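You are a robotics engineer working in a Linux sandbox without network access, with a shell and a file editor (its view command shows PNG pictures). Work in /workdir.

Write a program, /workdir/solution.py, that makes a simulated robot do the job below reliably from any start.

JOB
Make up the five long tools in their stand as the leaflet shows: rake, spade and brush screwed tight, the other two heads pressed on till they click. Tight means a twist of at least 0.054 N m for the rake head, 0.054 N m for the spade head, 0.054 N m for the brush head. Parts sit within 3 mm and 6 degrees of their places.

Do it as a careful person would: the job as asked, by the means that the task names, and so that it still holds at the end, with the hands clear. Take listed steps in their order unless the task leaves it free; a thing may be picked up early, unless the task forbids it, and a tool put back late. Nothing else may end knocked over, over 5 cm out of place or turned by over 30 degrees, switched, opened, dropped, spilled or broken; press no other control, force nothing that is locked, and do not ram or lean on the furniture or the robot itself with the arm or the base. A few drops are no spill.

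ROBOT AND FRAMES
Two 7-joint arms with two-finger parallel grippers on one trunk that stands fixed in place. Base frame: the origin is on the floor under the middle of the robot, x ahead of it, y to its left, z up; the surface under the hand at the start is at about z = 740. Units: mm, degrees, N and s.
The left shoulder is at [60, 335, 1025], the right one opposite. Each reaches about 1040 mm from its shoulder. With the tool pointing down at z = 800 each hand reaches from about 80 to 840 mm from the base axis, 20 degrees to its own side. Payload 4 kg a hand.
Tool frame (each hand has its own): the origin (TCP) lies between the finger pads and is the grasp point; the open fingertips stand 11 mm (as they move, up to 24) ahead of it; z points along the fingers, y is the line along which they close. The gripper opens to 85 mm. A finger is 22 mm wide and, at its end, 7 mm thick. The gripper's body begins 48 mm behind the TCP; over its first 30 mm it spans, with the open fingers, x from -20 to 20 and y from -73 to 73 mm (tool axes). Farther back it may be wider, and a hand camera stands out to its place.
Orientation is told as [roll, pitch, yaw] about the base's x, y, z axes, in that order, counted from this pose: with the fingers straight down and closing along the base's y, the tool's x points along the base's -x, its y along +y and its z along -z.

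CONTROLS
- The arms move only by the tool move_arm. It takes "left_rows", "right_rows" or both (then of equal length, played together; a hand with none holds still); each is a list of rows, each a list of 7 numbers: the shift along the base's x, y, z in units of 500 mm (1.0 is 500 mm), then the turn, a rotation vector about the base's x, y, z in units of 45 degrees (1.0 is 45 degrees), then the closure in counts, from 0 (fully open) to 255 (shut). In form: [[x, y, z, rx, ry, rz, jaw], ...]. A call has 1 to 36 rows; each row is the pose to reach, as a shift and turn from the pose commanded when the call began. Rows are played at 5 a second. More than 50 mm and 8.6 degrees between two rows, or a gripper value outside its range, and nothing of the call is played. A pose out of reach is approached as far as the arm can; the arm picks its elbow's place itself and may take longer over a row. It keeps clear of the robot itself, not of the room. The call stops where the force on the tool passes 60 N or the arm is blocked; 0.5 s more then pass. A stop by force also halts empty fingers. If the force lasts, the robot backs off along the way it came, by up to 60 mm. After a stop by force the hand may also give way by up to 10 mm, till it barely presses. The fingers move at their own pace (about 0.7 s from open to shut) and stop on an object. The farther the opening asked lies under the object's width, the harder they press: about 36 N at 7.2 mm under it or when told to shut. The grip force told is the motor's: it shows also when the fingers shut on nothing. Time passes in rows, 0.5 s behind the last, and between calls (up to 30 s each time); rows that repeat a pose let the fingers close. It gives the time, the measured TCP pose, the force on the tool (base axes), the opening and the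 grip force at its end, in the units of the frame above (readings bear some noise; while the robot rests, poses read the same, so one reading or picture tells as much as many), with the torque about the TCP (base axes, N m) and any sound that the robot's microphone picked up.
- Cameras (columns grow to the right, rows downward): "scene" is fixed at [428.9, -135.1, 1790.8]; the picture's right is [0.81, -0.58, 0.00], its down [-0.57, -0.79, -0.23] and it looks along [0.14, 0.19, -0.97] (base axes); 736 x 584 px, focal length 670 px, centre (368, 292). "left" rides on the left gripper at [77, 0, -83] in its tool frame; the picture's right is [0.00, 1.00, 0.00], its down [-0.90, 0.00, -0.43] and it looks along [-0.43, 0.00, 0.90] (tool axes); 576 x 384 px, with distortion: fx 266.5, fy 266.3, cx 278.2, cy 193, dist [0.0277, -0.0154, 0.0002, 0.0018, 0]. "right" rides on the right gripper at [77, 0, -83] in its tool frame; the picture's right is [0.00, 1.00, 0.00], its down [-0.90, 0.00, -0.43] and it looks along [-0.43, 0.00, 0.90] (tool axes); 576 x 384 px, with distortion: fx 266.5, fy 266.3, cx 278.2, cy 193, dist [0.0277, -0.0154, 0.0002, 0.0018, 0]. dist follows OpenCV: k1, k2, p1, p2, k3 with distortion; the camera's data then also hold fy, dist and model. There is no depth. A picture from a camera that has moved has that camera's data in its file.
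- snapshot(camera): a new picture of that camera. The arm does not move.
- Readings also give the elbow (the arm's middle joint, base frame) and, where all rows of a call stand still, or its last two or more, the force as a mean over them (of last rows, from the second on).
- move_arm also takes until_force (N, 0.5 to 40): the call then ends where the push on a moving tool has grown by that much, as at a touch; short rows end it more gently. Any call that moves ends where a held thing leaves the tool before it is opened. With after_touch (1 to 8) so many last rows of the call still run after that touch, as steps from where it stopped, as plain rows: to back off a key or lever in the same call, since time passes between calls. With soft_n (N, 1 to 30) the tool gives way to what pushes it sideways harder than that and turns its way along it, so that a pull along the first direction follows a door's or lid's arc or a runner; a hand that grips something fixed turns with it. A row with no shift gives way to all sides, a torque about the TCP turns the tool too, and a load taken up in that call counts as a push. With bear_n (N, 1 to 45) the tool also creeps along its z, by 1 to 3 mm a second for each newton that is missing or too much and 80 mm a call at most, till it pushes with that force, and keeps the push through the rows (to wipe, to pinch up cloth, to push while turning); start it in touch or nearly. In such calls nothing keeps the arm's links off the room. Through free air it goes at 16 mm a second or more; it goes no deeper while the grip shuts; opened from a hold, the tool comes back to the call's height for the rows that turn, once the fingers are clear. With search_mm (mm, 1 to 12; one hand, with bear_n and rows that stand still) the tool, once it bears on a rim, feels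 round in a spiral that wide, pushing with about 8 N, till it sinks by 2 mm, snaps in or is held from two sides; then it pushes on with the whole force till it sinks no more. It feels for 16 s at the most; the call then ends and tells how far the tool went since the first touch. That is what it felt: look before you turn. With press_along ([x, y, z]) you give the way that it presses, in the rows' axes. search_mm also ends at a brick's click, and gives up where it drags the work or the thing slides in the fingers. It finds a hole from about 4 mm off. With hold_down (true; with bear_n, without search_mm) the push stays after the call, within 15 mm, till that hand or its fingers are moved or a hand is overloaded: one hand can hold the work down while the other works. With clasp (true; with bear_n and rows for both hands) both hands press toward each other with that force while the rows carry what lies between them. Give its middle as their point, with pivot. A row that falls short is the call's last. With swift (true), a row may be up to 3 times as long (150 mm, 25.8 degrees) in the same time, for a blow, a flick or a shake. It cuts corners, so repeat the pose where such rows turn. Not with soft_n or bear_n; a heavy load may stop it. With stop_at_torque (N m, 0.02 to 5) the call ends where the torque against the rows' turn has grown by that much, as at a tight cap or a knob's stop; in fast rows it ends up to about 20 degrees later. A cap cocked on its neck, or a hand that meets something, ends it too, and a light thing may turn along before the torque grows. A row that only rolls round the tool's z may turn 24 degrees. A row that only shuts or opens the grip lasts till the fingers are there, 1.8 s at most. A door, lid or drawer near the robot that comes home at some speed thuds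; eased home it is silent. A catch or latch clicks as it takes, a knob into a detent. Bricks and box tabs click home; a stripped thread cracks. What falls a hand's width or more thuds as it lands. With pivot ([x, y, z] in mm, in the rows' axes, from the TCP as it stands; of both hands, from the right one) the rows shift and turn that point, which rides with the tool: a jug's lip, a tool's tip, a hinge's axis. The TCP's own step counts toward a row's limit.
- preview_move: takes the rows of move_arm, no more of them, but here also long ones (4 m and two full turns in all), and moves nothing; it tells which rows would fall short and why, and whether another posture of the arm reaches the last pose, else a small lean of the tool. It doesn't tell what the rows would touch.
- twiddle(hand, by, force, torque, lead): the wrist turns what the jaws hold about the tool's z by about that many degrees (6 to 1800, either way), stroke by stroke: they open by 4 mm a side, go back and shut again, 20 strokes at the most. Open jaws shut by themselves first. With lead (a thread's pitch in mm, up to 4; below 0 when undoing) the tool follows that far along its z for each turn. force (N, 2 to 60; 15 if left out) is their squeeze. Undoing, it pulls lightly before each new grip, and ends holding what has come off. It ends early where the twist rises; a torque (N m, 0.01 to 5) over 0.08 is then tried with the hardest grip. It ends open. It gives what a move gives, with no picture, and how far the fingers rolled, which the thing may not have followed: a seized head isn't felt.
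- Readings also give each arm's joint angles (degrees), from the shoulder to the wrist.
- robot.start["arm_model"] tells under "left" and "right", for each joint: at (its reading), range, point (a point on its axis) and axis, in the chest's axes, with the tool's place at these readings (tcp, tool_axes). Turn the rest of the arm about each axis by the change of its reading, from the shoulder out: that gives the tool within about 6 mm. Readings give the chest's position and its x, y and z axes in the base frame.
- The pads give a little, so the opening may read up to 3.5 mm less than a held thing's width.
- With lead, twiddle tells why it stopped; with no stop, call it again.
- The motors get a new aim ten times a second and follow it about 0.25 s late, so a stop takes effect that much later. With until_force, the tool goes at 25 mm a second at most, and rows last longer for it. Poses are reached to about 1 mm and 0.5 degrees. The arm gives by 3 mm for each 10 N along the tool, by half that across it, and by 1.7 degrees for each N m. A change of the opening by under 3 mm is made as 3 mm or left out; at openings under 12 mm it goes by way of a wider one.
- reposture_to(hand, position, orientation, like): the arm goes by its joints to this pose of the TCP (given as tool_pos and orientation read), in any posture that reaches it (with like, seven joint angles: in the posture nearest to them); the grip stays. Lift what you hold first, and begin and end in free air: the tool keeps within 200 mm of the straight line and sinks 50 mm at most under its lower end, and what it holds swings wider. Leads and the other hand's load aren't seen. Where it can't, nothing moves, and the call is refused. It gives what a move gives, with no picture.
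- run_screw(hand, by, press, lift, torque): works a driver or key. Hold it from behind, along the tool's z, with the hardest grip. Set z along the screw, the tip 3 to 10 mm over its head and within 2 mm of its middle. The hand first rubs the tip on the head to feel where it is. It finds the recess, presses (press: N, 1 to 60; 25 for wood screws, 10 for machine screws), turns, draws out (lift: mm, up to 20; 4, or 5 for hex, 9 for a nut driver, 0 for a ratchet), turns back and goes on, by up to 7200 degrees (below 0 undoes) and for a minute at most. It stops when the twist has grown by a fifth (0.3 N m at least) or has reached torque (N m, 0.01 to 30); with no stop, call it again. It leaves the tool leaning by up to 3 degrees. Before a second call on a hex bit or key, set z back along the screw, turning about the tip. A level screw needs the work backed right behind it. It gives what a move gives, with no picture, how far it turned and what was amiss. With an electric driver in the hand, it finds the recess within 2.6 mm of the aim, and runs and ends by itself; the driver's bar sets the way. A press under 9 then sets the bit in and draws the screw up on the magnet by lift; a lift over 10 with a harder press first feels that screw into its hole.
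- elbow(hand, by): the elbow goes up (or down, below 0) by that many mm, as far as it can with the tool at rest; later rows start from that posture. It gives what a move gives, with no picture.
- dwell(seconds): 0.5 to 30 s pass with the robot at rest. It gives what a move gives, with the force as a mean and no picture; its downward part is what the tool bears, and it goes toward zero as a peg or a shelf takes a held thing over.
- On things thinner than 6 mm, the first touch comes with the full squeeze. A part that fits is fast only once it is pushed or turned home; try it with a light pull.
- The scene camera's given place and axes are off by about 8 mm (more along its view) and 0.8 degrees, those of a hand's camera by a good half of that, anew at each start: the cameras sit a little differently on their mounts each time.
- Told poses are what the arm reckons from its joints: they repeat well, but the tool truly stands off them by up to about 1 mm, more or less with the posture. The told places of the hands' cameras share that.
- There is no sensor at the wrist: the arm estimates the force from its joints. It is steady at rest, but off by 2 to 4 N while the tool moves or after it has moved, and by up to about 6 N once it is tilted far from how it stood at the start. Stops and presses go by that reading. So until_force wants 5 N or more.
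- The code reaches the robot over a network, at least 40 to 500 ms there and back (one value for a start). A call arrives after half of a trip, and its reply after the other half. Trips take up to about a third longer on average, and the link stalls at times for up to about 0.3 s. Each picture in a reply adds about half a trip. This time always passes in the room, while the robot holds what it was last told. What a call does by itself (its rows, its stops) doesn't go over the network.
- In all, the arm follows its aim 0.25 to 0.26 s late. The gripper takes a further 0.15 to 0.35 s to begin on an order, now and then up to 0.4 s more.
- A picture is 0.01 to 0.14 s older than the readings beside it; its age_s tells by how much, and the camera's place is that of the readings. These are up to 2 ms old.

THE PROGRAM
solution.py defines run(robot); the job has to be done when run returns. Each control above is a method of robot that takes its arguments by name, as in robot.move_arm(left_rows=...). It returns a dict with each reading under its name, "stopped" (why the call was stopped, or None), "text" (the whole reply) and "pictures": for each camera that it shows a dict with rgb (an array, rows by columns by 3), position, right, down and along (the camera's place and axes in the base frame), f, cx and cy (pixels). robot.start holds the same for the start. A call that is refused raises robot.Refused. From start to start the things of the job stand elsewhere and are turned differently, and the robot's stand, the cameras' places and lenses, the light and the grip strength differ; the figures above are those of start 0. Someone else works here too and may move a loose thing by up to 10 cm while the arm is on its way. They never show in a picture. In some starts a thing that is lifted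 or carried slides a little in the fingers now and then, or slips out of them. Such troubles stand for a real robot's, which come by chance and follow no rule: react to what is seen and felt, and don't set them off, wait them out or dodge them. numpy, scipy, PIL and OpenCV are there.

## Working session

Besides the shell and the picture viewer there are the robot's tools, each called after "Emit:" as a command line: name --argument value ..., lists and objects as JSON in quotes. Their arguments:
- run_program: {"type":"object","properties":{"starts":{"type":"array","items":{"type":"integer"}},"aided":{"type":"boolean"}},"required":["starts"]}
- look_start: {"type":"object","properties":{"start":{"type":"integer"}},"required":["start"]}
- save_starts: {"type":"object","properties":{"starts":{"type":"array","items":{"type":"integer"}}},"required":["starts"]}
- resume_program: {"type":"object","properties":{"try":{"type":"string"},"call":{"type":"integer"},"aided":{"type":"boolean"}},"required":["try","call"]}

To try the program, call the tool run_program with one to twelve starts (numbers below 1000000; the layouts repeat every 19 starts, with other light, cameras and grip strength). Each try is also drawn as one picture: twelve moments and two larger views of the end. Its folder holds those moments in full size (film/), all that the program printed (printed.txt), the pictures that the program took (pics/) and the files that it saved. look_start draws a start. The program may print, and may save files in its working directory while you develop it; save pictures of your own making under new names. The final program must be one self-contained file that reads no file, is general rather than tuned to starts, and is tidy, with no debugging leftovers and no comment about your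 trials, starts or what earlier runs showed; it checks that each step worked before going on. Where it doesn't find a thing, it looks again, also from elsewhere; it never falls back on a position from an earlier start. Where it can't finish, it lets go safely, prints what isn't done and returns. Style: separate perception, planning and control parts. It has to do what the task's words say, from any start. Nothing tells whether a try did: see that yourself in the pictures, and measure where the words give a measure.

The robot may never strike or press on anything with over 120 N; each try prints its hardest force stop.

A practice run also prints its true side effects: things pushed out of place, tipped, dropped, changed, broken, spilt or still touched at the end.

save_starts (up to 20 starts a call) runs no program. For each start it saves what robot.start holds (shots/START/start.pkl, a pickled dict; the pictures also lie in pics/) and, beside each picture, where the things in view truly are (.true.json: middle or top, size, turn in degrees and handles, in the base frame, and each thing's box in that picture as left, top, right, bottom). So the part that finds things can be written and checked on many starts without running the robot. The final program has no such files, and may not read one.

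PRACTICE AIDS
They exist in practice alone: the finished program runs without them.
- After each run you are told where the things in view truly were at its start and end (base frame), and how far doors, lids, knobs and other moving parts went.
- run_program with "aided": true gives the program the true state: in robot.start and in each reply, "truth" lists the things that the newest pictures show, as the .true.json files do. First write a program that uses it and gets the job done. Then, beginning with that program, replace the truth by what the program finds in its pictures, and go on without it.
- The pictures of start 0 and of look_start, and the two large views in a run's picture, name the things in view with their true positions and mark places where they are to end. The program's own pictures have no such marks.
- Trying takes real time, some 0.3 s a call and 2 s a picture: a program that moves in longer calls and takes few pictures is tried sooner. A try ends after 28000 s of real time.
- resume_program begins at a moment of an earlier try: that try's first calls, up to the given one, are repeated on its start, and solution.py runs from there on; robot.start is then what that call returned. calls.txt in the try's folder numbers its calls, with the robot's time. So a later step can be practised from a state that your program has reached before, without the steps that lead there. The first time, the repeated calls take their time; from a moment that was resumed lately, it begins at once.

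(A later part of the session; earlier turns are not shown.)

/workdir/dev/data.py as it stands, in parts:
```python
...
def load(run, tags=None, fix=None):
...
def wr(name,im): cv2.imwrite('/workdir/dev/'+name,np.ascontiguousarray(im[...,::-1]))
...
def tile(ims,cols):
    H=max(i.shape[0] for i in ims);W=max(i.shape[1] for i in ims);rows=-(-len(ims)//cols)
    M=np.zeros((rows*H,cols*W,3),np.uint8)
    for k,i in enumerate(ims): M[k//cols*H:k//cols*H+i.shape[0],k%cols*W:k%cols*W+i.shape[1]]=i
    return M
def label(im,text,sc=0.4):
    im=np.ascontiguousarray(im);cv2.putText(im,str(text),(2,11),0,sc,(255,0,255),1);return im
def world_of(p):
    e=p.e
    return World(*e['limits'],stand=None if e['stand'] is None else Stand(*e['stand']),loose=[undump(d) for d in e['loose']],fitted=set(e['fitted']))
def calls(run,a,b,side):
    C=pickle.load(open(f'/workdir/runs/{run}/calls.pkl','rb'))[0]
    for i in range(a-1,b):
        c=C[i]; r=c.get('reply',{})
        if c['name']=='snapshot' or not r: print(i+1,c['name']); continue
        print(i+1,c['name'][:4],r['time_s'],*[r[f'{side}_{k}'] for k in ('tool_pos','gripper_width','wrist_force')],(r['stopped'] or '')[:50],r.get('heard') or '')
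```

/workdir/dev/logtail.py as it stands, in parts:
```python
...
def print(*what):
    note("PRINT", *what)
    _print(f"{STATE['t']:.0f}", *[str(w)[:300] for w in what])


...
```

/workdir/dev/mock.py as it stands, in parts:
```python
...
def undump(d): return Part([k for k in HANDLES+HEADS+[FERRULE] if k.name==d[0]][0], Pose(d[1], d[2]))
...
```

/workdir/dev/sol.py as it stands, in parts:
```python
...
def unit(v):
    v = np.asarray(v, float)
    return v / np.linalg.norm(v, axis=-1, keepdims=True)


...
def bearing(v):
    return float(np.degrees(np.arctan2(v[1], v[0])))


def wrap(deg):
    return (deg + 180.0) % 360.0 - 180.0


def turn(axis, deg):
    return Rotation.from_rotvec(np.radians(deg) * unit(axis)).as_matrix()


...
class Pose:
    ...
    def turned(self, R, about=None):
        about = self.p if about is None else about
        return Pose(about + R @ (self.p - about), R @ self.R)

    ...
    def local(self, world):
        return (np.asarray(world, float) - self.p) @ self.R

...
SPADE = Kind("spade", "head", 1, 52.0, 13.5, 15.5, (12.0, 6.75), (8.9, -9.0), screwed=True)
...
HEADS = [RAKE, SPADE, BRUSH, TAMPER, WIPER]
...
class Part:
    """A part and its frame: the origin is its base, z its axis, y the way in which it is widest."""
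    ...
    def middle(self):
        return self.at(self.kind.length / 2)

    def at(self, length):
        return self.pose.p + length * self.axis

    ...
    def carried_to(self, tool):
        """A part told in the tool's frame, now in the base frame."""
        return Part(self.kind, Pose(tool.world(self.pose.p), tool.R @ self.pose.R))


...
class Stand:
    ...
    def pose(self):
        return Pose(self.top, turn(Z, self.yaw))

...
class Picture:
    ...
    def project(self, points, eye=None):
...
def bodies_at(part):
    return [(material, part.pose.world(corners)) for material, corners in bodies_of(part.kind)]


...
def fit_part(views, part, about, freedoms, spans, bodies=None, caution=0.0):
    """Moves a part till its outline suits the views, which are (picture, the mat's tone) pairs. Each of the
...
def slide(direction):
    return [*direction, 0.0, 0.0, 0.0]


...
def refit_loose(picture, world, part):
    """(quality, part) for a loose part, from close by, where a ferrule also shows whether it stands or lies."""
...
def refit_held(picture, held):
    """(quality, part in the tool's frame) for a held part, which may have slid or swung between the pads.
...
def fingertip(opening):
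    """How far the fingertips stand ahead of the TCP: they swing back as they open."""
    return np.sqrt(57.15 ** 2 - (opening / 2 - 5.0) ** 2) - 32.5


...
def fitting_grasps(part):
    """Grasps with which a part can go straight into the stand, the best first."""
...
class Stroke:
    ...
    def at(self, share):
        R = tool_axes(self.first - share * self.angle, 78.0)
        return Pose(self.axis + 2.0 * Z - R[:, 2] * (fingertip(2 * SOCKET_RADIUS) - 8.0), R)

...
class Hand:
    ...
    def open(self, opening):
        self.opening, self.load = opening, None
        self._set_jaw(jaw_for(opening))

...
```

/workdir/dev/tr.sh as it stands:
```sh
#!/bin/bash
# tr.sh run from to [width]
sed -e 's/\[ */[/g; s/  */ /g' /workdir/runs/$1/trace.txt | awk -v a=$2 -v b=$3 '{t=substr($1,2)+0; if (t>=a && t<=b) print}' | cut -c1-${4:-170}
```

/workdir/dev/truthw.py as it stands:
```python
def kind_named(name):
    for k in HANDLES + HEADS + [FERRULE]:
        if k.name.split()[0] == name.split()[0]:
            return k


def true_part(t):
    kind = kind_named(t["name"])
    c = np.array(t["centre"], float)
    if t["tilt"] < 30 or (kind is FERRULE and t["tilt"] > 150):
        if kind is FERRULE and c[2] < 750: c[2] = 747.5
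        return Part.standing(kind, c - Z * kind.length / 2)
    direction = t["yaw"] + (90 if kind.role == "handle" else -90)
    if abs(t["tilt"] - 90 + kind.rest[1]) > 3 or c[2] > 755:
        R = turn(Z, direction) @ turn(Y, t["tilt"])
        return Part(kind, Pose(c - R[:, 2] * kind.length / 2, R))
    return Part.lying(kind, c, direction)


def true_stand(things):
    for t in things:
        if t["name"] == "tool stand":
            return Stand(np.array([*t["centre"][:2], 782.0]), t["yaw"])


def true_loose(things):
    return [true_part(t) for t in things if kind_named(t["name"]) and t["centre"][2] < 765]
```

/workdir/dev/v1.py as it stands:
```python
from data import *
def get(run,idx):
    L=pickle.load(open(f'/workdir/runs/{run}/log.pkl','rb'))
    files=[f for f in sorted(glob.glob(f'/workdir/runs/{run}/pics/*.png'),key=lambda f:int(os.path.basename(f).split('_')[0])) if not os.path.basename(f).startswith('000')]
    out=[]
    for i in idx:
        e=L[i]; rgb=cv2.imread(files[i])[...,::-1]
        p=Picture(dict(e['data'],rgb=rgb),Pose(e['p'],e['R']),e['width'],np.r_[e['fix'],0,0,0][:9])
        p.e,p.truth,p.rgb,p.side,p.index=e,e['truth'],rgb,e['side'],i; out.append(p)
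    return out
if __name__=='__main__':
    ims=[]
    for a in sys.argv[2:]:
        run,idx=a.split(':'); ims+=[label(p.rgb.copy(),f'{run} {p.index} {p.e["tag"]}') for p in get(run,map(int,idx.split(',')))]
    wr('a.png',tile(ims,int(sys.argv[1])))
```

View /workdir/dev/a.png

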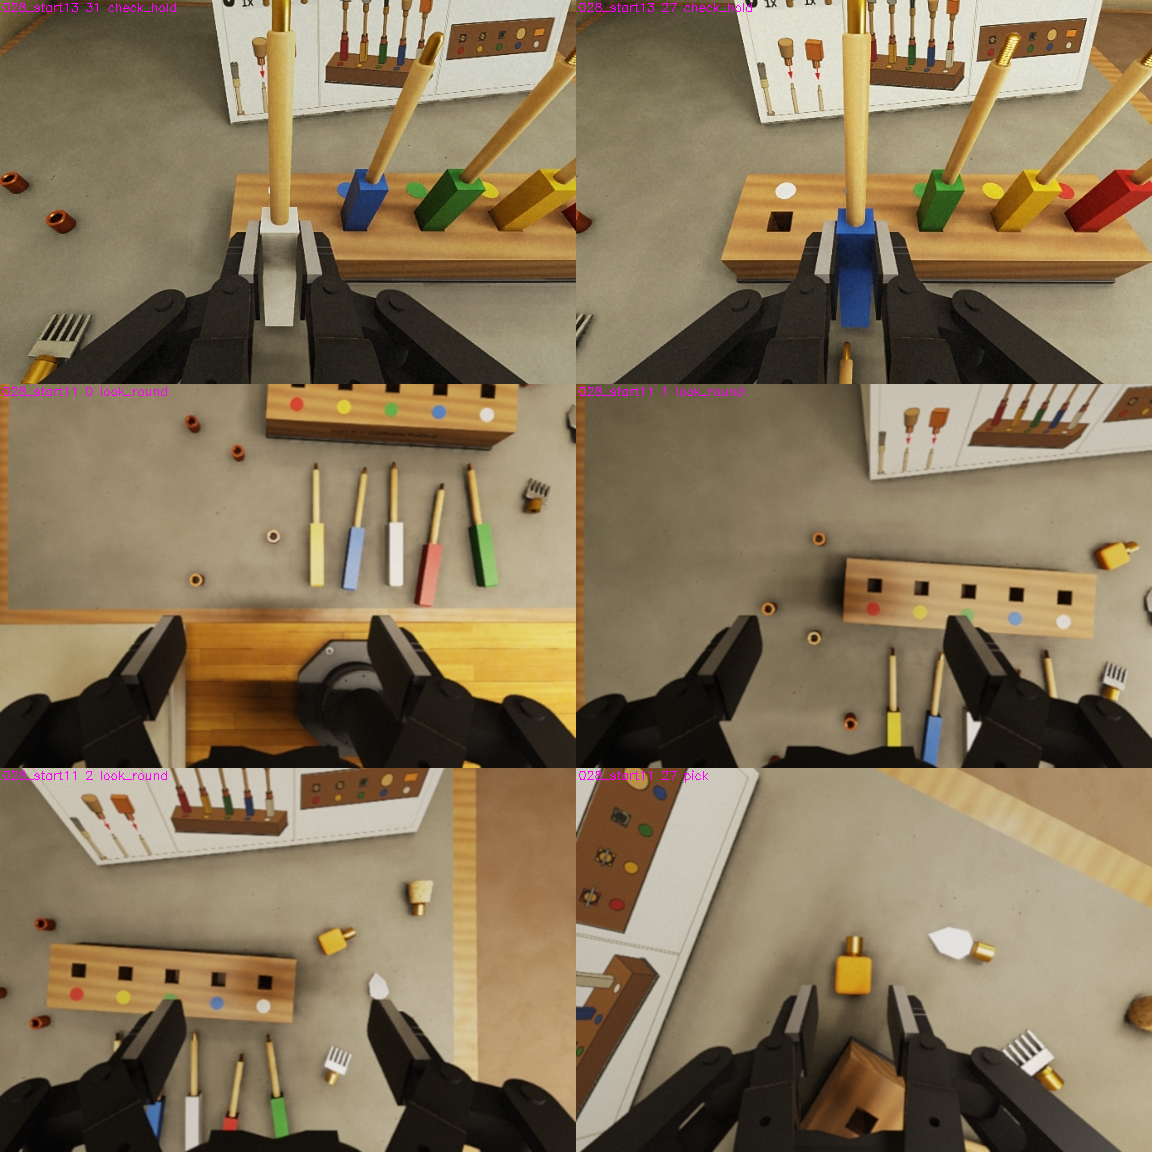

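```bash
cd /workdir/dev; ./tr.sh 028_start12 110 400 | grep -v -E "refit_stand|sink|refit_seated|  find_parts" | head -14; python - <<'EOF'
from data import *
calls('028_start11',141,149,'left')
EOF
./tr.sh 028_start12 1790 2070 | grep -v -E "refit_stand|  find_parts"| head -40; for r in 4 7 2; do ./tr.sh 028_start$r 0 9999 | grep -A14 "fit spade" | grep -E "refit_held|yaw"| grep -v refit_stand;  ./tr.sh 028_start$r 0 9999 | grep -A48 "fit spade" | grep -E "refit_seated" | tail -1; done
```

```text
[114s c61 p12] calibrate 6 pics fix [6. 4.8 8.3 0.4 -0. -0.2] err [-0.6 0.1] z 781.7 yaw -0.3
[114s c61 p12] find_limits front 419.0 wall 627.0 border -242.0 leaflet [854. 56.] (np.float64(7.5), 220.0)
[114s c61 p12] find_parts 14/15 red:0.59 yel:0.70 gre:0.61 blu:0.63 whi:0.58 fer:0.71 fer:0.74 fer:0.70 fer:0.61 rak:0.61 spa:0.66 bru:0.72 tam:0.60 wip:0.66
[157s c85 p18] find_parts 14/15 red:0.58 gre:0.58 blu:0.64 whi:0.61 fer:0.71 fer:0.74 fer:0.67 fer:0.56 fer:0.55 rak:0.61 spa:0.65 bru:0.73 tam:0.60 wip:0.67
[200s c110 p24] find_parts 14/15 red:0.55 gre:0.58 blu:0.63 whi:0.61 fer:0.45 fer:0.71 fer:0.62 fer:0.67 fer:0.55 rak:0.64 spa:0.66 bru:0.70 tam:0.64 wip:0.67
[212s c114 p25] find_parts 13/15 red:0.55 gre:0.58 blu:0.64 whi:0.61 fer:0.71 fer:0.67 fer:0.62 fer:0.55 rak:0.64 spa:0.66 bru:0.70 tam:0.64 wip:0.67
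[212s c114 p25] clear_the_way cpu 24
[212s c114 p25] pick wiper [773. -10. 748.] left [0.0, 25.0, 5.0, 0.0, 0.0, 3.0, -12.0] 
[230s c119 p26] refit_loose q 0.65 moved [-0.7 -0.5 0. ] err [0.4 -0.6 0. ] tilt 90
[239s c125 p26] PRINT Setback: the fingers did not get the wiper as they should.
[239s c125 p26] take_stock cpu 27
[279s c151 p32] find_parts 15/15 red:0.58 yel:0.71 gre:0.60 blu:0.63 whi:0.58 fer:0.73 fer:0.69 fer:0.62 fer:0.71 fer:0.42(WRONG) rak:0.62 spa:0.66 bru:0.72 tam:0.60 wip:
[300s c159 p34] find_parts 15/15 red:0.57 yel:0.62 gre:0.60 blu:0.64 whi:0.59 fer:0.71 fer:0.68 fer:0.62 fer:0.69 fer:0.44(WRONG) rak:0.62 spa:0.66 bru:0.66 tam:0.60 wip:
[349s c169 p36] find_parts 15/15 red:0.57 yel:0.67 gre:0.60 blu:0.63 whi:0.59 fer:0.72 fer:0.71 fer:0.62 fer:0.68 fer:0.53 rak:0.62 spa:0.66 bru:0.66 tam:0.60 wip:0.62
141 dwel 295.4 [733.6, -13.9, 850.2] 35.3 [-1.3, 1.4, -0.6]  
142 snapshot
143 move 296.7 [735.2, -13.2, 850.1] 35.3 [-1.7, 0.0, -0.5]  
144 move 298.2 [745.9, -36.7, 796.2] 35.3 [-0.8, 0.0, -0.4]  
145 move 299.1 [746.0, -36.0, 795.5] 35.3 [-1.6, -0.8, -0.4]  
146 move 301.2 [751.1, -46.7, 767.7] 35.3 [-0.6, 1.4, 0.1]  
147 move 302.6 [751.4, -46.5, 768.5] 27.7 [-0.8, 1.0, 0.1]  
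148 move 303.9 [751.4, -46.5, 768.4] 35.3 [-0.7, 0.9, 0.0]  
149 move 306.0 [735.0, -12.5, 849.6] 35.3 [0.6, 1.9, -1.3]  
[1813s c867 p113] twist brush 1485.0 -0.029 True
[1822s c872 p113] twist brush 1540.0 0.135 True
[1830s c877 p113] twist brush 1595.0 0.087 True
[1838s c883 p114] refit_seated q 0.69 h 1.0 true err [0.3 -1.2 0.5] tilt 0 yaw 77
[1838s c883 p114] make_up tamper 3 cpu 321
[1838s c883 p114] pick tamper [715. -168. 751.] right [0.0, -12.0, 6.0, 0.0, 0.0, 0.0, 0.0] 
[1848s c889 p115] refit_loose q 0.61 moved [-1.6 0.2 0. ] err [-1.1 -0.5 -0.4] tilt 83
[1855s c894 p115] fit tamper 3 
[1856s c896 p116] refit_held q 0.25 moved [6.1 -3.1 4.3] 0.0deg w 13.9 err [-0.7 -6.6 17.2] tilt 144
[1856s c896 p116] PRINT Setback: the tamper has slipped.
[1856s c896 p116] take_stock cpu 321
[1856s c896 p116] put_down 
[1919s c932 p123] refit_seated q 0.22 h 3.6 true err [135.7 224.7 159.9] tilt 180 yaw -82
[1923s c935 p124] refit_seated q 0.19 h 3.8 true err [135.3 224.9 160.1] tilt 180 yaw -82
[1923s c935 p124] find_parts 2/2 tam:0.47 wip:0.64
[1936s c941 p126] find_parts 2/2 tam:0.46 wip:0.64
[1936s c941 p126] make_up tamper 3 cpu 336
[1936s c941 p126] make_up wiper 4 cpu 336
[1936s c941 p126] pick tamper [558. -195. 762.] left [0.0, -38.0, 7.0, 0.0, 0.0, 2.0, 0.0] 
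[1956s c947 p127] refit_loose q 0.60 moved [0.2 0.7 0. ] err [0.7 0.6 1. ] tilt 180
[1964s c954 p127] put_down 
[1979s c960 p127] make_up tamper 3 cpu 337
[1979s c960 p127] pick tamper [539. 198. 751.] left [0.0, -12.0, 6.0, 0.0, 0.0, 0.0, 0.0] 
[1990s c966 p128] refit_loose q 0.49 moved [-2.8 -3.1 0. ] err [0.2 -1.1 -0.4] tilt 83
[2002s c976 p128] PRINT Setback: the fingers did not get the tamper as they should.
[2002s c976 p128] take_stock cpu 337
[2036s c1000 p134] find_parts 2/2 tam:0.59 wip:0.66
[2036s c1000 p134] make_up tamper 3 cpu 339
[2036s c1000 p134] pick tamper [501. 161. 751.] left [0.0, -12.0, 6.0, 0.0, 0.0, 0.0, 0.0] 
[2050s c1007 p135] refit_loose q 0.50 moved [-0.3 -1.8 0. ] err [0.5 -1.5 -1.4] tilt 83
[2060s c1015 p135] PRINT Setback: the fingers did not get the tamper as they should.
[2060s c1015 p135] take_stock cpu 339
[1114s c506 p61] refit_held q 0.65 moved [-1. 1.1 -0.6] 18.5deg w 13.6 err [-2.2 -0.5 0.7] tilt 99
[1125s c511 p62] refit_held q 0.70 moved [-0.1 -0.4 -0. ] 1.5deg w 13.6 err [-0.4 -0.6 -1.2] tilt 25
[1146s c522 p63] refit_seated q 0.58 h 2.6 true err [-1.2 0.5 -2.6] tilt 0 yaw 8
[1667s c701 p73] refit_seated q 0.42 h 4.6 true err [0.6 0.4 -6. ] tilt 3 yaw -78
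[897s c479 p59] refit_held q 0.60 moved [0.1 -0.1 0. ] 15.8deg w 13.5 err [-1.7 -2.7 -0.6] tilt 99
[907s c484 p60] refit_held q 0.65 moved [-0.5 0.7 -0.3] 0.7deg w 13.5 err [-0.4 0.1 -2.8] tilt 24
[934s c502 p61] refit_seated q 0.55 h 2.2 true err [-0.8 -0.4 -3.9] tilt 0 yaw 7
[1459s c710 p76] refit_seated q 0.22 h 3.6 true err [280.7 56.3 168.8] tilt 83 yaw 32
[928s c527 p66] refit_held q 0.59 moved [0.2 -0.3 0.1] 9.4deg w 13.9 err [-0.7 2.2 0.1] tilt 99
[935s c531 p67] refit_held q 0.67 moved [-0.9 -0.6 -0.5] 2.9deg w 13.9 err [0.3 0.8 -2. ] tilt 25
[950s c541 p68] refit_seated q 0.64 h 2.8 true err [0.5 0.7 -3.1] tilt 0 yaw -11
[1433s c730 p78] refit_seated q 0.54 h 3.7 true err [0.3 1.1 -4.4] tilt 0 yaw -90
```

```bash
cd /workdir/dev; cat > t34.py <<'EOF'
from v1 import *
np.set_printoptions(suppress=True,linewidth=200,precision=1)
ims=[]
for run,idx in (('028_start4',(60,61)),('028_start7',(58,59)),('028_start2',(65,66))):
    for p in get(run,idx):
        held=undump(p.e['load']); q,seen=refit_held(p,held); part=seen.carried_to(p.tool)
        x,y,z=p.tool.R.T
        roll=np.degrees(np.arcsin(np.cross(y,part.pose.R[:,1])@part.axis))
        up=np.cross(y,unit(part.middle-p.eye.p))
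        row=[]
        for r in range(-40,41,5):
            pp=Part(SPADE,part.pose.turned(turn(part.axis,r-roll)))
            row.append(fit_part([(p,None)],pp,pp.middle,[slide(y),slide(up),slide(unit(part.middle-p.eye.p))],[2,2,0.],caution=0.003)[0])
        print(run,p.index,'roll %.1f'%roll,(np.array(row)*100).round().astype(int))
        c=p.project(part.middle).round().astype(int)
        im=cv2.resize(p.rgb[c[1]-60:c[1]+60,c[0]-60:c[0]+60],None,fx=3,fy=3,interpolation=cv2.INTER_CUBIC)
        for m,cs in bodies_at(part):
            h=cv2.convexHull(((p.project(cs)-c+60.5)*3*16).astype(np.int32)); cv2.polylines(im,[h],True,(255,0,255),1,cv2.LINE_AA,4)
        ims.append(label(im,f'{run[-6:]} {p.index}'))
wr('a.png',tile(ims[0::2]+ims[1::2],3))
calls('028_start12',890,896,'right');calls('028_start12',969,976,'left');calls('028_start12',1009,1015,'left')
EOF
python t34.py; ./tr.sh 028_start7 1380 1402
```

```text
028_start4 60 roll 18.5 [40 40 41 42 45 48 50 54 59 62 68 72 73 72 72 70 69]
028_start4 61 roll 20.0 [41 40 40 42 43 44 47 53 58 60 64 71 75 75 75 74 73]
028_start7 58 roll 15.8 [34 36 40 44 45 47 48 49 50 52 59 61 60 59 55 52 52]
028_start7 59 roll 16.6 [36 37 37 39 39 40 50 51 54 59 64 67 68 67 65 64 63]
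028_start2 65 roll -9.4 [54 57 59 60 62 63 62 60 54 52 52 51 50 47 45 41 41]
028_start2 66 roll -12.3 [68 69 72 73 73 72 70 65 59 56 54 52 46 41 40 39 38]
890 move 1849.1 [714.6, -169.5, 855.1] 24.8 [-0.9, -0.8, 1.7]  
891 move 1850.4 [719.4, -158.2, 796.4] 24.8 [-2.0, -1.3, 2.2]  
892 move 1852.4 [722.0, -152.7, 766.8] 24.8 [-1.1, 0.0, 2.3]  
893 move 1853.6 [722.1, -152.6, 767.0] 13.9 [-0.8, 0.0, 2.8]  
894 move 1855.0 [721.7, -152.9, 812.4] 13.9 [-1.1, -1.1, 0.7]  
895 dwel 1856.1 [721.6, -152.9, 812.0] 13.9 [-1.1, -1.1, 0.7]  
896 snapshot
969 move 1993.6 [528.3, 188.6, 796.9] 24.8 [-0.5, 0.5, 0.2]  
970 move 1994.4 [528.1, 187.5, 797.1] 24.8 [-0.4, 0.1, 0.3]  
971 move 1996.4 [524.0, 182.7, 768.4] 24.8 [-0.1, -0.4, 1.5]  
972 move 1997.6 [524.4, 183.9, 768.4] 13.6 [-0.3, -0.5, 2.1]  
973 move 1999.0 [523.6, 183.7, 813.0] 7.1 [-0.3, -0.8, -0.3]  
974 move 1999.4 [523.6, 183.7, 812.7] 0.0 [-0.4, -0.8, -0.5] stopped in row 1 (left hand): the held thing left  
975 move 2000.8 [523.6, 183.7, 812.6] 24.8 [-0.4, -0.8, -0.4]  
976 move 2002.2 [536.9, 197.3, 856.1] 24.8 [-0.8, -0.1, -0.6]  
1009 move 2052.4 [492.2, 152.0, 797.0] 25.5 [-0.8, 0.1, 1.2]  
1010 move 2054.4 [487.3, 148.1, 767.3] 25.5 [-0.8, 0.1, 2.6]  
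1011 move 2055.6 [487.6, 147.9, 768.0] 13.6 [-0.6, 0.3, 2.3]  
1012 move 2057.0 [488.1, 147.4, 813.2] 7.1 [-0.8, 0.2, -0.1]  
1013 move 2057.4 [488.0, 147.5, 812.9] 0.0 [-0.8, 0.2, 0.0] stopped in row 1 (left hand): the held thing left  
1014 move 2058.8 [488.0, 147.5, 812.9] 24.8 [-0.8, 0.3, 0.0]  
1015 move 2060.2 [500.6, 161.7, 855.7] 24.8 [-0.7, -0.7, -1.1]  
[1391s c670 p68] refit_loose q 0.56 moved [3.6 -1.4 0. ] err [1. -3.1 -0.4] tilt 83
[1398s c675 p68] fit tamper 3 
[1400s c677 p69] refit_held q 0.39 moved [-0.3 -0.2 -0.2] 0.0deg w 13.9 err [1.8 -2.8 -1.3] tilt 83
[1400s c677 p69] PRINT Setback: the tamper has slipped.
[1400s c677 p69] take_stock cpu 28
[1400s c677 p69] put_down 
```

View /workdir/dev/a.png

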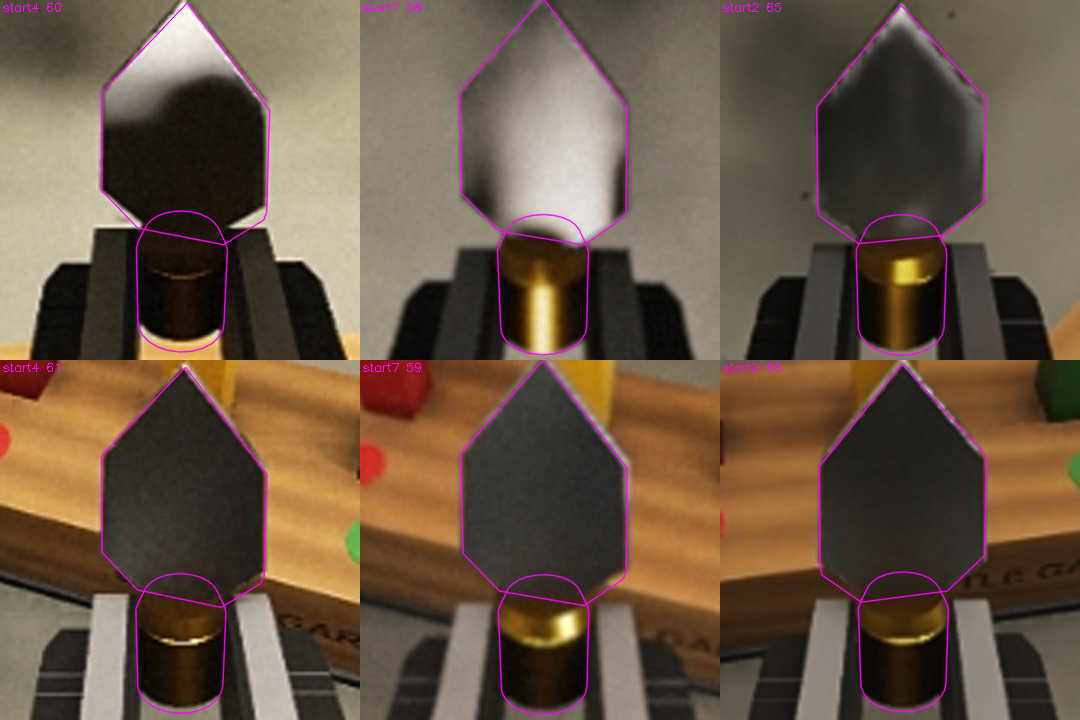

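```bash
cd /workdir/dev; cat > t35.py <<'EOF'
from v1 import *
np.set_printoptions(suppress=True,linewidth=200,precision=1)
for run in sorted(glob.glob('/workdir/runs/02[348]_*')):
    try: L=pickle.load(open(run+'/log.pkl','rb'))
    except Exception: continue
    run=run[14:]
    idx=[i for i,e in enumerate(L) if e.get('load') and e['load'][0]=='spade']
    if not idx: continue
    p=get(run,idx[-1:])[0]; held=undump(p.e['load']); q,seen=refit_held(p,held); part=seen.carried_to(p.tool)
    y=p.tool.R[:,1]; roll=np.degrees(np.arcsin(np.cross(y,part.pose.R[:,1])@part.axis))
    ys=[]
    for e in L[idx[-1]+1:]:
        t={t['name'].split()[0]:t for t in e['truth']}
        if 'spade' in t and 'tool' in t and t['spade']['centre'][2]>900: ys.append(round(wrap(2*(t['spade']['yaw']-t['tool']['yaw']))/2))
    lying=[(t['tilt'],t['centre'][2],t['size']) for t in L[0]['truth']+L[3]['truth']+L[4]['truth'] if t['name'].startswith('spade')][:1]
    print(run,'measured %.1f'%roll,'yaws',ys[:3],lying)
    # tamper
    for i,e in enumerate(L):
        if e.get('load') and e['load'][0]=='tamper' and not L[i-1].get('load'):
            t=[t for t in L[i-1]['truth'] if t['name'].startswith('tamper')][0]; h=undump(e['load']); tool=Pose(e['p']+e['fix'][6:],e['R'])
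            t2=[t for t in e['truth'] if t['name'].startswith('tamper')][0]
            d=tool.local(t2['centre'])-h.middle
            print('      tamper true-model in tool frame',d,t2['tilt'],e['side'])
EOF
python t35.py; python - <<'EOF'
from sol import *
for k in HEADS:
    g=fitting_grasps(Part.lying(k,np.zeros(2),0.))[0]; h=g.held
    print(k.name,'mouth',h.at(0).round(1),'s7',h.at(7).round(1),'s14',h.at(14).round(1),'tip',round(fingertip(13.5),1))
EOF
```

```text
rake mouth [-4.2  0.  19.9] s7 [ 2.8 -0.  19.7] s14 [ 9.8 -0.  19.6] tip 24.6
spade mouth [-4.2  0.  20.3] s7 [ 2.8 -0.  19.9] s14 [ 9.8 -0.  19.6] tip 24.6
brush mouth [-4.1  0.  22.5] s7 [ 2.7 -0.  20.9] s14 [ 9.5 -0.  19.3] tip 24.6
tamper mouth [ 0.  -0.  20.4] s7 [ 6.6 -0.  18.1] s14 [13.2 -0.  15.7] tip 24.6
wiper mouth [-2.2  0.  20.8] s7 [ 4.6 -0.  19.3] s14 [11.5 -0.  17.9] tip 24.6Traceback (most recent call last):
  File "/workdir/dev/t35.py", line 13, in <module>
    t={t['name'].split()[0]:t for t in e['truth']}
                                       ~^^^^^^^^^
KeyError: 'truth'
```

```bash
cd /workdir/dev; sed -i "s/02\[348\]_/02[48]_/" t35.py; python t35.py 2>&1 | cut -c1-200
```

```text
024_start0 measured -17.8 yaws [] [(99, 745.0, [24.0, 14.0, 52.0])]
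024_start1 measured -11.1 yaws [-11, -6, -6] [(99, 745.0, [24.0, 14.0, 52.0])]
Traceback (most recent call last):
  File "/workdir/dev/t35.py", line 20, in <module>
    t=[t for t in L[i-1]['truth'] if t['name'].startswith('tamper')][0]; h=undump(e['load']); tool=Pose(e['p']+e['fix'][6:],e['R'])
                                                                                                        ~~~~~~^~~~~~~~~~~~~
ValueError: operands could not be broadcast together with shapes (3,) (0,) 
```

```bash
cd /workdir/dev; sed -i "s/e\['fix'\]\[6:\],/np.r_[e['fix'],0,0,0][6:9],/" t35.py; python t35.py 2>&1 | cut -c1-200; python - <<'EOF'
from v1 import *
ims=[]
for run,i in (('028_start12',115),('028_start7',68),('028_start4',None),('028_start2',None)):
    L=pickle.load(open(f'/workdir/runs/{run}/log.pkl','rb'))
    if i is None: i=[k for k,e in enumerate(L) if e['load'] and e['load'][0]=='tamper'][0]
    for p in get(run,[i-1,i]):
        part=undump(p.e['load']).carried_to(p.tool) if p.e['load'] else refit_loose(p,world_of(p),undump(p.e['part']))[1]
        c=p.project(part.middle).round().astype(int); h=60 if p.e['load'] else 40; s=180/h/1.2
        im=cv2.resize(p.rgb[c[1]-h:c[1]+h,c[0]-h:c[0]+h],None,fx=s,fy=s,interpolation=cv2.INTER_CUBIC)
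        for m,cs in bodies_at(part):
            hh=cv2.convexHull(((p.project(cs)-c+h+.5)*s*16).astype(np.int32)); cv2.polylines(im,[hh],True,(255,0,255),1,cv2.LINE_AA,4)
        ims.append(label(im,f'{run[-6:]} {p.index}'))
wr('a.png',tile(ims[0::2]+ims[1::2],4))
EOF
```

```text
024_start0 measured -17.8 yaws [] [(99, 745.0, [24.0, 14.0, 52.0])]
024_start1 measured -11.1 yaws [-11, -6, -6] [(99, 745.0, [24.0, 14.0, 52.0])]
      tamper true-model in tool frame [ 4.  -0.2 -1.4] 83 right
024_start2 measured 10.9 yaws [6, 3, 3] [(99, 745.0, [24.0, 14.0, 52.0])]
      tamper true-model in tool frame [ 0.9 -0.2 -2.3] 83 right
028_start12 measured -20.3 yaws [-9, -12, -12] [(99, 745.0, [24.0, 14.0, 52.0])]
      tamper true-model in tool frame [ 3.5 -1.  22.4] 144 right
      tamper true-model in tool frame [ 0.1  0.2 -0.5] 83 right
028_start2 measured -12.3 yaws [-11, -13, -13] [(99, 745.0, [24.0, 14.0, 52.0])]
      tamper true-model in tool frame [ 1.7  0.4 -1. ] 83 right
028_start4 measured 20.0 yaws [8, 7, 7] [(99, 745.0, [24.0, 14.0, 52.0])]
      tamper true-model in tool frame [ 2.2  0.3 -1.6] 83 left
028_start7 measured 16.6 yaws [7, 7, 7] [(99, 745.0, [24.0, 14.0, 52.0])]
      tamper true-model in tool frame [ 2.7  0.2 -2.1] 83 right
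      tamper true-model in tool frame [ 2.9  1.2 -1.5] 83 right
```

View /workdir/dev/a.png

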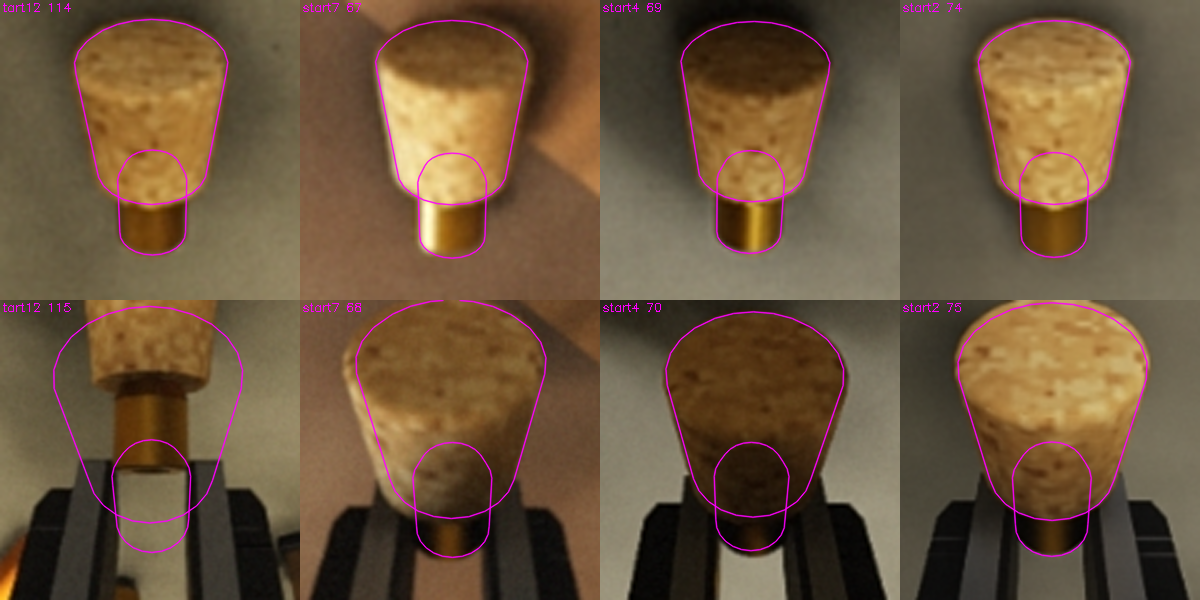

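```bash
cd /workdir/dev; python - <<'EOF'
import pickle,glob
for run in sorted(glob.glob('/workdir/runs/02[2348]_*')):
    try: C=pickle.load(open(run+'/calls.pkl','rb'))[0]
    except Exception: continue
    L=pickle.load(open(run+'/log.pkl','rb'))
    for i,c in enumerate(C):
        r=c.get('reply',{})
        if 'left' in str(r.get('stopped'))[20:] and 'held' in str(r.get('stopped')):
            e=[e for e in L if e.get('call',0)<=i][-1]; s=e['side']
            print(run[14:],i+1,c['name'],r['time_s'],e.get('task'),r[s+'_tool_pos'],[ (x['name'][:4],x['reply'][s+'_gripper_width'],x['reply'][s+'_grasp_force']) for x in C[i-3:i] if x.get('reply',{}).get('time_s')])
    g=[(s,c['reply'][s+'_grasp_force']) for c in C for s in ('left','right') if c.get('reply',{}).get('time_s') and 13<c['reply'][s+'_gripper_width']<17]
    print('   ',run[14:],{s:max([f for a,f in g if a==s] or [0]) for s in ('left','right')})
EOF
./tr.sh 028_start12 2170 2310 | grep -v -E "refit_stand|  find_parts"| head -8;  ./tr.sh 028_start12 2640 2660; python - <<'EOF'
from data import *
C=pickle.load(open('/workdir/runs/028_start12/calls.pkl','rb'))[0]
n=len(C); calls('028_start12',n-16,n-3,'left')
EOF
```

```text
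024_start0 614 move_arm 1085.8 ('spade', 1) [634.6, -224.1, 813.7] [('move', 26.0, 0.0), ('move', 26.0, 0.2), ('move', 13.6, 35.5)]
    024_start0 {'left': 36.4, 'right': 36.7}
    024_start1 {'left': 44.5, 'right': 44.5}
    024_start2 {'left': 41.2, 'right': 41.7}
024_start3 242 reposture_to 397.7 ('white handle', 4) [528.0, -26.1, 907.6] [('repo', 16.1, 27.9), ('dwel', 16.1, 27.4)]
    024_start3 {'left': 0, 'right': 28.6}
    028_start10 {'left': 0, 'right': 0}
    028_start11 {'left': 32.4, 'right': 32.2}
028_start12 974 move_arm 1999.4 ('tamper', 3) [523.6, 183.7, 812.7] [('move', 24.8, 0.1), ('move', 13.6, 28.7), ('move', 7.1, 1.2)]
028_start12 1013 move_arm 2057.4 ('tamper', 3) [488.0, 147.5, 812.9] [('move', 25.5, 0.0), ('move', 13.6, 29.2), ('move', 7.1, 1.9)]
    028_start12 {'left': 29.6, 'right': 29.5}
028_start13 294 move_arm 559.4 ('white handle', 4) [577.0, 196.1, 786.7] [('repo', 16.0, 35.6), ('repo', 16.0, 36.3), ('repo', 16.0, 36.2)]
    028_start13 {'left': 36.5, 'right': 0}
    028_start2 {'left': 41.6, 'right': 41.4}
    028_start4 {'left': 28.3, 'right': 28.9}
    028_start7 {'left': 29.6, 'right': 29.7}
    028_start8 {'left': 24.4, 'right': 24.3}
[2172s c1080 p147] refit_held q 0.66 moved [-0.4 1.1 -0.3] 0.0deg w 13.9 err [2. -0.5 1.7] tilt 9
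[2179s c1084 p147] sink -> touch of 28.0 at 13.0 N: tcp [675.77107574 30.69323213 910.93496804] f [-3.5 -1.1 1. ] w 13.9 base z 904.3
[2182s c1086 p147] press 
[2186s c1090 p148] refit_seated q 0.48 h 4.2 true err [1.3 -1.2 -3.1] tilt 0 yaw -45
[2196s c1094 p148] heard snap
[2196s c1094 p148] sink -> touch of 51.4 at 28.0 N: tcp [677.37107574 30.39323213 958.53496804] f [-3.7 -0.3 3. ] w 0.0
[2202s c1100 p149] refit_seated q 0.52 h 1.4 true err [-0.4 -1.3 1.2] tilt 4 yaw -45
[2202s c1100 p149] make_up wiper 4 cpu 356
[2642s c1353 p197] refit_stand err [0.3 0. ] z 782.1 yaw -0.2
[2642s c1353 p197] refit_seated q 0.53 h 0.8 true err [-0.8 -0.1 0.1] tilt 4 yaw -45
[2642s c1353 p197] find_parts 1/1 wip:0.65
[2642s c1353 p197] make_up wiper 4 cpu 372
[2642s c1353 p197] pick wiper [802. -68. 748.] left [0.0, 38.0, 5.0, 0.0, 0.0, 3.0, -12.0] 
[2655s c1360 p198] refit_loose q 0.47 moved [-0.7 -0.6 0. ] err [0. -1.2 0. ] tilt 90
[2657s c1362 p198] PRINT Setback: the left hand did not get where it should.
[2657s c1362 p198] PRINT Giving up.
[2657s c1362 p198] finish 
1350 repo 2639.7 [589.8, 31.9, 979.1] 84.7 [-0.9, 1.6, -0.7]  
1351 repo 2641.1 [588.9, 32.2, 918.7] 84.7 [-0.9, 1.8, 1.2]  
1352 dwel 2642.2 [589.3, 32.0, 919.2] 84.7 [-0.9, 1.7, 1.3]  
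1353 snapshot
1354 repo 2645.7 [652.5, 24.0, 912.8] 84.7 [-1.8, 0.6, 0.2]  
1355 repo 2648.4 [715.3, 16.6, 905.0] 84.7 [-4.5, 3.0, -1.2]  
1356 repo 2651.2 [779.6, 10.6, 896.4] 84.7 [-2.8, 2.9, -0.3]  
1357 repo 2652.4 [780.4, 9.0, 839.0] 85.3 [-0.7, 1.8, -0.5]  
1358 move 2654.0 [782.4, 11.2, 840.7] 25.5 [1.7, 4.0, 1.7]  
1359 dwel 2655.0 [782.3, 11.2, 840.8] 25.5 [1.5, 3.9, 1.7]  
1360 snapshot
1361 move 2656.0 [782.6, 8.9, 834.6] 25.5 [-0.8, 3.4, -2.6]  
1362 move 2656.8 [782.1, 8.2, 834.7] 25.2 [-2.3, 3.7, -6.0]  
1363 move 2657.6 [782.0, 8.2, 834.9] 25.2 [-2.5, 3.7, -6.3]  
```

```bash
cd /workdir/dev; cat > t36.py <<'EOF'
from v1 import *
np.set_printoptions(suppress=True,linewidth=200,precision=1)
from collections import defaultdict
D=defaultdict(list)
for run in sorted(sum([glob.glob(f'/workdir/runs/{a}*') for a in sys.argv[1:]],[])):
    L=pickle.load(open(run+'/log.pkl','rb'))
    for i,e in enumerate(L[:-1]):
        if e.get('load') and not L[i-1].get('load') and L[i+1].get('load'):
            h=undump(e['load']); tool=Pose(e['p']+e['fix'][6:],e['R']); h2=undump(L[i+1]['load']); tool2=Pose(L[i+1]['p']+e['fix'][6:],L[i+1]['R'])
            def off(e,h,tool):
                ts=[t for t in e['truth'] if t['name'][:3]==h.kind.name[:3]]
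                return min((tool.local(t['centre'])-h.middle for t in ts),key=np.linalg.norm) if ts else np.full(3,np.nan)
            D[h.kind.name if h.kind.role!='handle' else 'handle'].append(np.r_[off(e,h,tool),off(e,h2,tool),off(L[i+1],h2,tool2)])
for k,v in D.items(): print(k,len(v),'planned/measured/at sighting',np.nanmedian(v,0),'sd',np.nanstd(v,0))
EOF
python t36.py 028; ./tr.sh 028_start12 0 9999 | grep refit_held | awk '{print $1,$6,$8,$9,$10,$11}' | tr '\n' ' ' | cut -c1-1500;  ./tr.sh 028_start13 545 565; ./tr.sh 028_start13 780 815
```

```text
handle 38 planned/measured/at sighting [-0.  -0.  -0.  -0.3 -0.3  0.1 -0.1 -0.3  0. ] sd [1.2 0.5 0.4 1.  0.8 0.5 0.8 0.7 0.7]
ferrule 20 planned/measured/at sighting [0.2 0.2 0.1 0.4 0.  0.1 0.2 0.1 0.1] sd [0.6 0.5 0.8 0.6 0.7 0.7 0.9 0.6 0.8]
rake 4 planned/measured/at sighting [ 1.   0.1 -0.2  1.6  0.2 -0.   0.7 -0.3 -0.2] sd [0.9 0.4 0.3 0.9 1.1 0.4 1.1 0.7 0.7]
spade 4 planned/measured/at sighting [ 1.9  0.5 -0.4  2.3  0.1 -0.4  1.1  0.2 -0.7] sd [1.1 0.2 0.4 1.  0.5 0.5 1.1 0.6 0.7]
brush 4 planned/measured/at sighting [-0.1  0.2  0.  -0.2 -0.3 -0.2 -1.2  0.1 -0.5] sd [1.3 0.7 0.3 1.5 0.7 0.3 1.1 0.6 0.4]
tamper 4 planned/measured/at sighting [ 1.9  0.4 -1.2  1.6  0.4 -1.5  0.7 -0.1 -1.4] sd [1.  0.4 0.4 1.3 0.2 0.3 1.9 0.3 0.5]
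wiper 3 planned/measured/at sighting [ 2.   0.5 -0.5  1.4  0.  -0.8  1.5 -0.8 -0.9] sd [1.  0.4 0.4 0.9 0.5 0.5 1.  0.9 0.4]
[635s 0.65 [0.1 1.3 0.3] 0.2deg [644s 0.61 [-0.8 -0.2 0.4] 0.2deg [683s 0.64 [0.2 0.7 0.6] 0.4deg [696s 0.58 [0.8 -0.3 -0.6] 0.1deg [732s 0.63 [0.1 0.6 0.7] 0.3deg [742s 0.62 [0.4 -0.2 -1.9] 1.0deg [784s 0.61 [0.1 0.6 -0.1] 0.6deg [794s 0.66 [0.6 0. 0.2] 0.0deg [830s 0.66 [0.4 0.5 0.4] 0.5deg [840s 0.61 [0.5 0.1 0.1] 0.1deg [877s 0.74 [0.5 0.6 0.4] 0.0deg [918s 0.78 [-1.1 -0.1 -0.9] 0.0deg [963s 0.84 [-0.2 0.1 -0.2] 0.0deg [967s 0.83 [-0. 0.4 -0. ] [1004s 0.84 [-0.2 0.3 -0.1] 0.0deg [1007s 0.84 [0. 0.3 0. ] [1044s 0.84 [-0.3 0.5 -0.2] 0.0deg [1049s 0.82 [-0.2 -0.2 -0.2] 0.0deg [1086s 0.83 [-0.2 0.4 -0.2] 0.0deg [1094s 0.77 [-0. 0. -0.] 0.0deg [1136s 0.63 [-1.1 0.4 -0.6] 0.0deg [1147s 0.69 [0.3 0.1 0.2] 0.0deg [1393s 0.62 [-0. 0.5 -0. ] [1400s 0.60 [-1. 0.6 -0.6] 4.2deg [1621s 0.69 [0.6 1.3 0.4] 0.0deg [1635s 0.70 [-0.5 -0.2 -0.4] 0.0deg [1856s 0.25 [6.1 -3.1 4.3] 0.0deg [2163s 0.53 [0.4 -0.1 0.3] 0.0deg [2172s 0.66 [-0.4 1.1 -0.3] 0.0deg 
[546s c288 p48] refit_held q 0.65 moved [-0. -0.2 0.2] 0.0deg w 16.0 err [-0.1 -0.6 0.2] tilt 16
[546s c288 p48] refit_stand none
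[548s c290 p49] refit_held q 0.64 moved [0. -0. -0.] 0.0deg w 16.0 err [-0.1 -0.5 0.2] tilt 16
[548s c290 p49] refit_stand none
[548s c290 p49] PRINT Setback: the white handle did not go in.
[548s c290 p49] take_stock cpu 47
[548s c290 p49] put_down 
[807s c402 p72] refit_loose q 0.55 moved [2.4 -0.2 0. ] err [2.2 -1.1 2.3] tilt 90
[814s c406 p72] PRINT Setback: the fingers met something at the white handle.
[814s c406 p72] take_stock cpu 113
```

```bash
cd /workdir/dev; python - <<'EOF'
from data import *
calls('028_start13',292,297,'left'); calls('028_start13',403,406,'left')
L=pickle.load(open('/workdir/runs/028_start13/log.pkl','rb'))
for i in (40,41,55,56,71):
    print(i,L[i]['tag'],[(t['centre'],t['yaw'],t['tilt']) for t in L[i]['truth'] if t['name'][:3]=='whi'], [(undump(d).middle.round(1),round(undump(d).slope)) for d in L[i]['loose'] if d[0][:3]=='whi'])
C=pickle.load(open('/workdir/runs/028_start13/calls.pkl','rb'))[0]; print(C[293]['reply']['stopped'], len(C[293]['args']['left_rows']), np.array(C[293]['args']['left_rows'][-1]).round(3))
print('--12'); 
EOF
./tr.sh 028_start12 2202 2300 | grep -E "pick|refit_loose|Setback"; ./tr.sh 028_start12 350 620 | grep -E "pick|refit_loose|Setback"; python - <<'EOF'
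from data import *
C=pickle.load(open('/workdir/runs/028_start12/calls.pkl','rb'))[0]
i=[k for k,c in enumerate(C) if c.get('reply',{}).get('time_s',0) and c['reply']['time_s']>2222][0]; calls('028_start12',i-4,i+2,'left')
i=[k for k,c in enumerate(C) if c.get('reply',{}).get('time_s',0) and c['reply']['time_s']>368][0]; calls('028_start12',i-3,i+2,'left')
EOF
```

```text
292 repo 554.6 [603.9, 186.4, 829.7] 16.0 [1.3, -0.9, -3.4]  
293 repo 557.4 [576.9, 196.4, 813.1] 16.0 [0.7, -0.1, -0.8]  
294 move 559.4 [577.0, 196.1, 786.7] 0.0 [0.1, -0.4, -1.1] stopped in row 8 (left hand): the held thing left  
295 move 560.9 [576.7, 196.1, 786.2] 30.0 [0.1, -0.5, -1.2]  
296 move 562.7 [595.9, 196.4, 856.8] 30.0 [-1.5, -0.1, -0.9]  
297 repo 565.4 [520.7, 248.9, 920.0] 30.0 [0.5, -0.7, -2.2]  
403 move 808.7 [597.0, 195.9, 856.3] 28.5 [-0.1, -0.2, 0.5]  
404 move 810.2 [584.3, 194.7, 797.4] 28.5 [-1.9, -0.1, -1.6]  
405 move 812.5 [579.6, 194.4, 774.4] 28.5 [-1.5, -0.3, 2.1] stopped in row 7 (left hand): the force on the too 
406 move 814.1 [596.2, 195.8, 855.7] 28.5 [-0.6, -0.6, -1.6]  
40 look_round [([586.0, 197.0, 748.0], -90.0, 90)] [(array([587., 196., 748.]), 0)]
41 inspect [([586.0, 197.0, 748.0], -90.0, 90)] [(array([587., 196., 748.]), 0)]
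55 inspect [([586.0, 196.0, 748.0], -90.0, 90)] [(array([587., 196., 748.]), 0)]
56 inspect [([586.0, 196.0, 748.0], -90.0, 90)] [(array([587., 196., 748.]), 0)]
71 pick [([586.0, 196.0, 748.0], -90.0, 90)] [(array([585.8, 195.1, 750.3]), -1)]
stopped in row 8 (left hand): the held thing left the tool; the commanded pose is now the measured one 12 [ 0.00e+00 -0.00e+00 -9.00e-02  0.00e+00  0.00e+00 -0.00e+00  2.55e+02]
--12
[2202s c1100 p149] pick wiper [790. -75. 748.] right [180.0, 12.0, 5.0, -15.0, 0.0, 3.0, 12.0] 
[2217s c1107 p150] refit_loose q 0.64 moved [1.4 0.3 0. ] err [2.9 0.1 0. ] tilt 90
[2224s c1111 p150] PRINT Setback: the fingers met something at the wiper.
[2275s c1142 p157] pick wiper [793. -73. 748.] right [0.0, -12.0, 5.0, -15.0, 0.0, 3.0, 12.0] 
[2294s c1150 p158] refit_loose q 0.61 moved [-0.3 0.4 0. ] err [0.6 -0.1 0. ] tilt 90
[2300s c1154 p158] PRINT Setback: the fingers met something at the wiper.
[364s c173 p37] refit_loose q 0.64 moved [-0.5 -0.2 0. ] err [0.4 -0.6 0. ] tilt 90
[370s c178 p37] PRINT Setback: the fingers met something at the wiper.
[469s c218 p47] pick wiper [784. -73. 748.] left [0.0, 25.0, 6.0, 0.0, 0.0, 0.0, 0.0] 
[506s c223 p48] refit_loose q 0.64 moved [-0.2 -0.3 0. ] err [0.4 0.1 0. ] tilt 90
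[515s c229 p48] PRINT Setback: the fingers did not get the wiper as they should.
[602s c271 p58] pick wiper [785. -76. 748.] right [0.0, 25.0, 11.0, 30.0, 0.0, 0.0, 0.0] 
[614s c275 p59] refit_loose q 0.64 moved [-0.1 -0.3 0. ] err [0.5 -0.8 0. ] tilt 90
[620s c280 p59] PRINT Setback: the fingers met something at the wiper.
[620s c280 p59] pick red handle [516. 57. 748.] right [0.0, -12.0, 6.0, 0.0, 0.0, 0.0, 0.0] 
1105 move 2216.2 [438.9, 318.8, 1169.7] 84.7 [-0.4, -0.2, 0.5]  
1106 dwel 2217.4 [438.9, 318.8, 1169.7] 84.7 [-0.5, -0.2, 0.4]  
1107 snapshot
1108 move 2218.4 [438.9, 318.8, 1169.7] 84.7 [-0.4, -0.1, 0.4]  
1109 move 2220.1 [438.9, 318.8, 1169.7] 84.7 [-0.4, -0.1, 0.4]  
1110 move 2222.3 [438.9, 318.8, 1169.7] 84.7 [-0.3, -0.2, 0.4] stopped in row 6 (right hand): the force on the to 
1111 move 2223.7 [438.9, 318.8, 1169.7] 84.7 [-0.5, -0.1, 0.1]  
172 dwel 363.9 [438.9, 319.1, 1169.8] 85.3 [0.6, 0.3, 0.4]  
173 snapshot
174 move 364.9 [438.9, 319.1, 1169.8] 85.3 [0.4, 0.3, 0.4]  
175 move 366.2 [438.8, 319.1, 1169.8] 85.3 [0.5, 0.2, 0.5]  
176 move 368.2 [438.7, 319.1, 1169.8] 85.3 [0.6, 0.2, 0.4]  
177 move 369.6 [439.0, 319.1, 1169.7] 85.3 [0.6, 0.3, 0.0]  
```

```bash
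cd /workdir/dev; cat > t37.py <<'EOF'
from v1 import *
np.set_printoptions(suppress=True,linewidth=200,precision=1)
for run in sorted(glob.glob('/workdir/runs/02[48]_*')):
    L=pickle.load(open(run+'/log.pkl','rb')); run=run[14:]
    idx=[i for i,e in enumerate(L) if e.get('load') and e['load'][0]=='spade']
    for p in get(run,idx):
        held=undump(p.e['load']); q,seen=refit_held(p,held); part=seen.carried_to(p.tool)
        y=p.tool.R[:,1]; roll=np.degrees(np.arcsin(np.cross(y,part.pose.R[:,1])@part.axis))
        t=[t for t in p.truth if t['name'].startswith('spade')][0]
        rs=np.arange(-45,45,.5); err=[abs(wrap(2*(bearing(turn(part.axis,r-roll)@part.pose.R[:,1])-t['yaw']))/2) for r in rs]
        print(run,p.index,'measured %.1f'%roll,'true',rs[np.argmin(err)] if t['tilt']<60 else '-',t['tilt'],'tool bearing %.0f'%bearing(p.tool.R[:,2]),'inward %.0f'%world_of(p).stand.inward)
EOF
python t37.py | grep -v "true -  *9"
```

```text
024_start0 118 measured -17.8 true -28.0 25 tool bearing -6 inward -6
024_start0 141 measured -17.8 true -26.0 25 tool bearing -6 inward -6
024_start1 59 measured -11.1 true -25.0 25 tool bearing -3 inward -3
024_start2 59 measured 10.9 true 26.5 25 tool bearing -13 inward -13
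028_start12 106 measured -20.3 true -30.5 24 tool bearing -17 inward -1
028_start2 66 measured -12.3 true -22.5 25 tool bearing -23 inward -13
028_start4 61 measured 20.0 true 29.0 25 tool bearing 18 inward -0
028_start7 59 measured 16.6 true 24.5 24 tool bearing 19 inward 3
```

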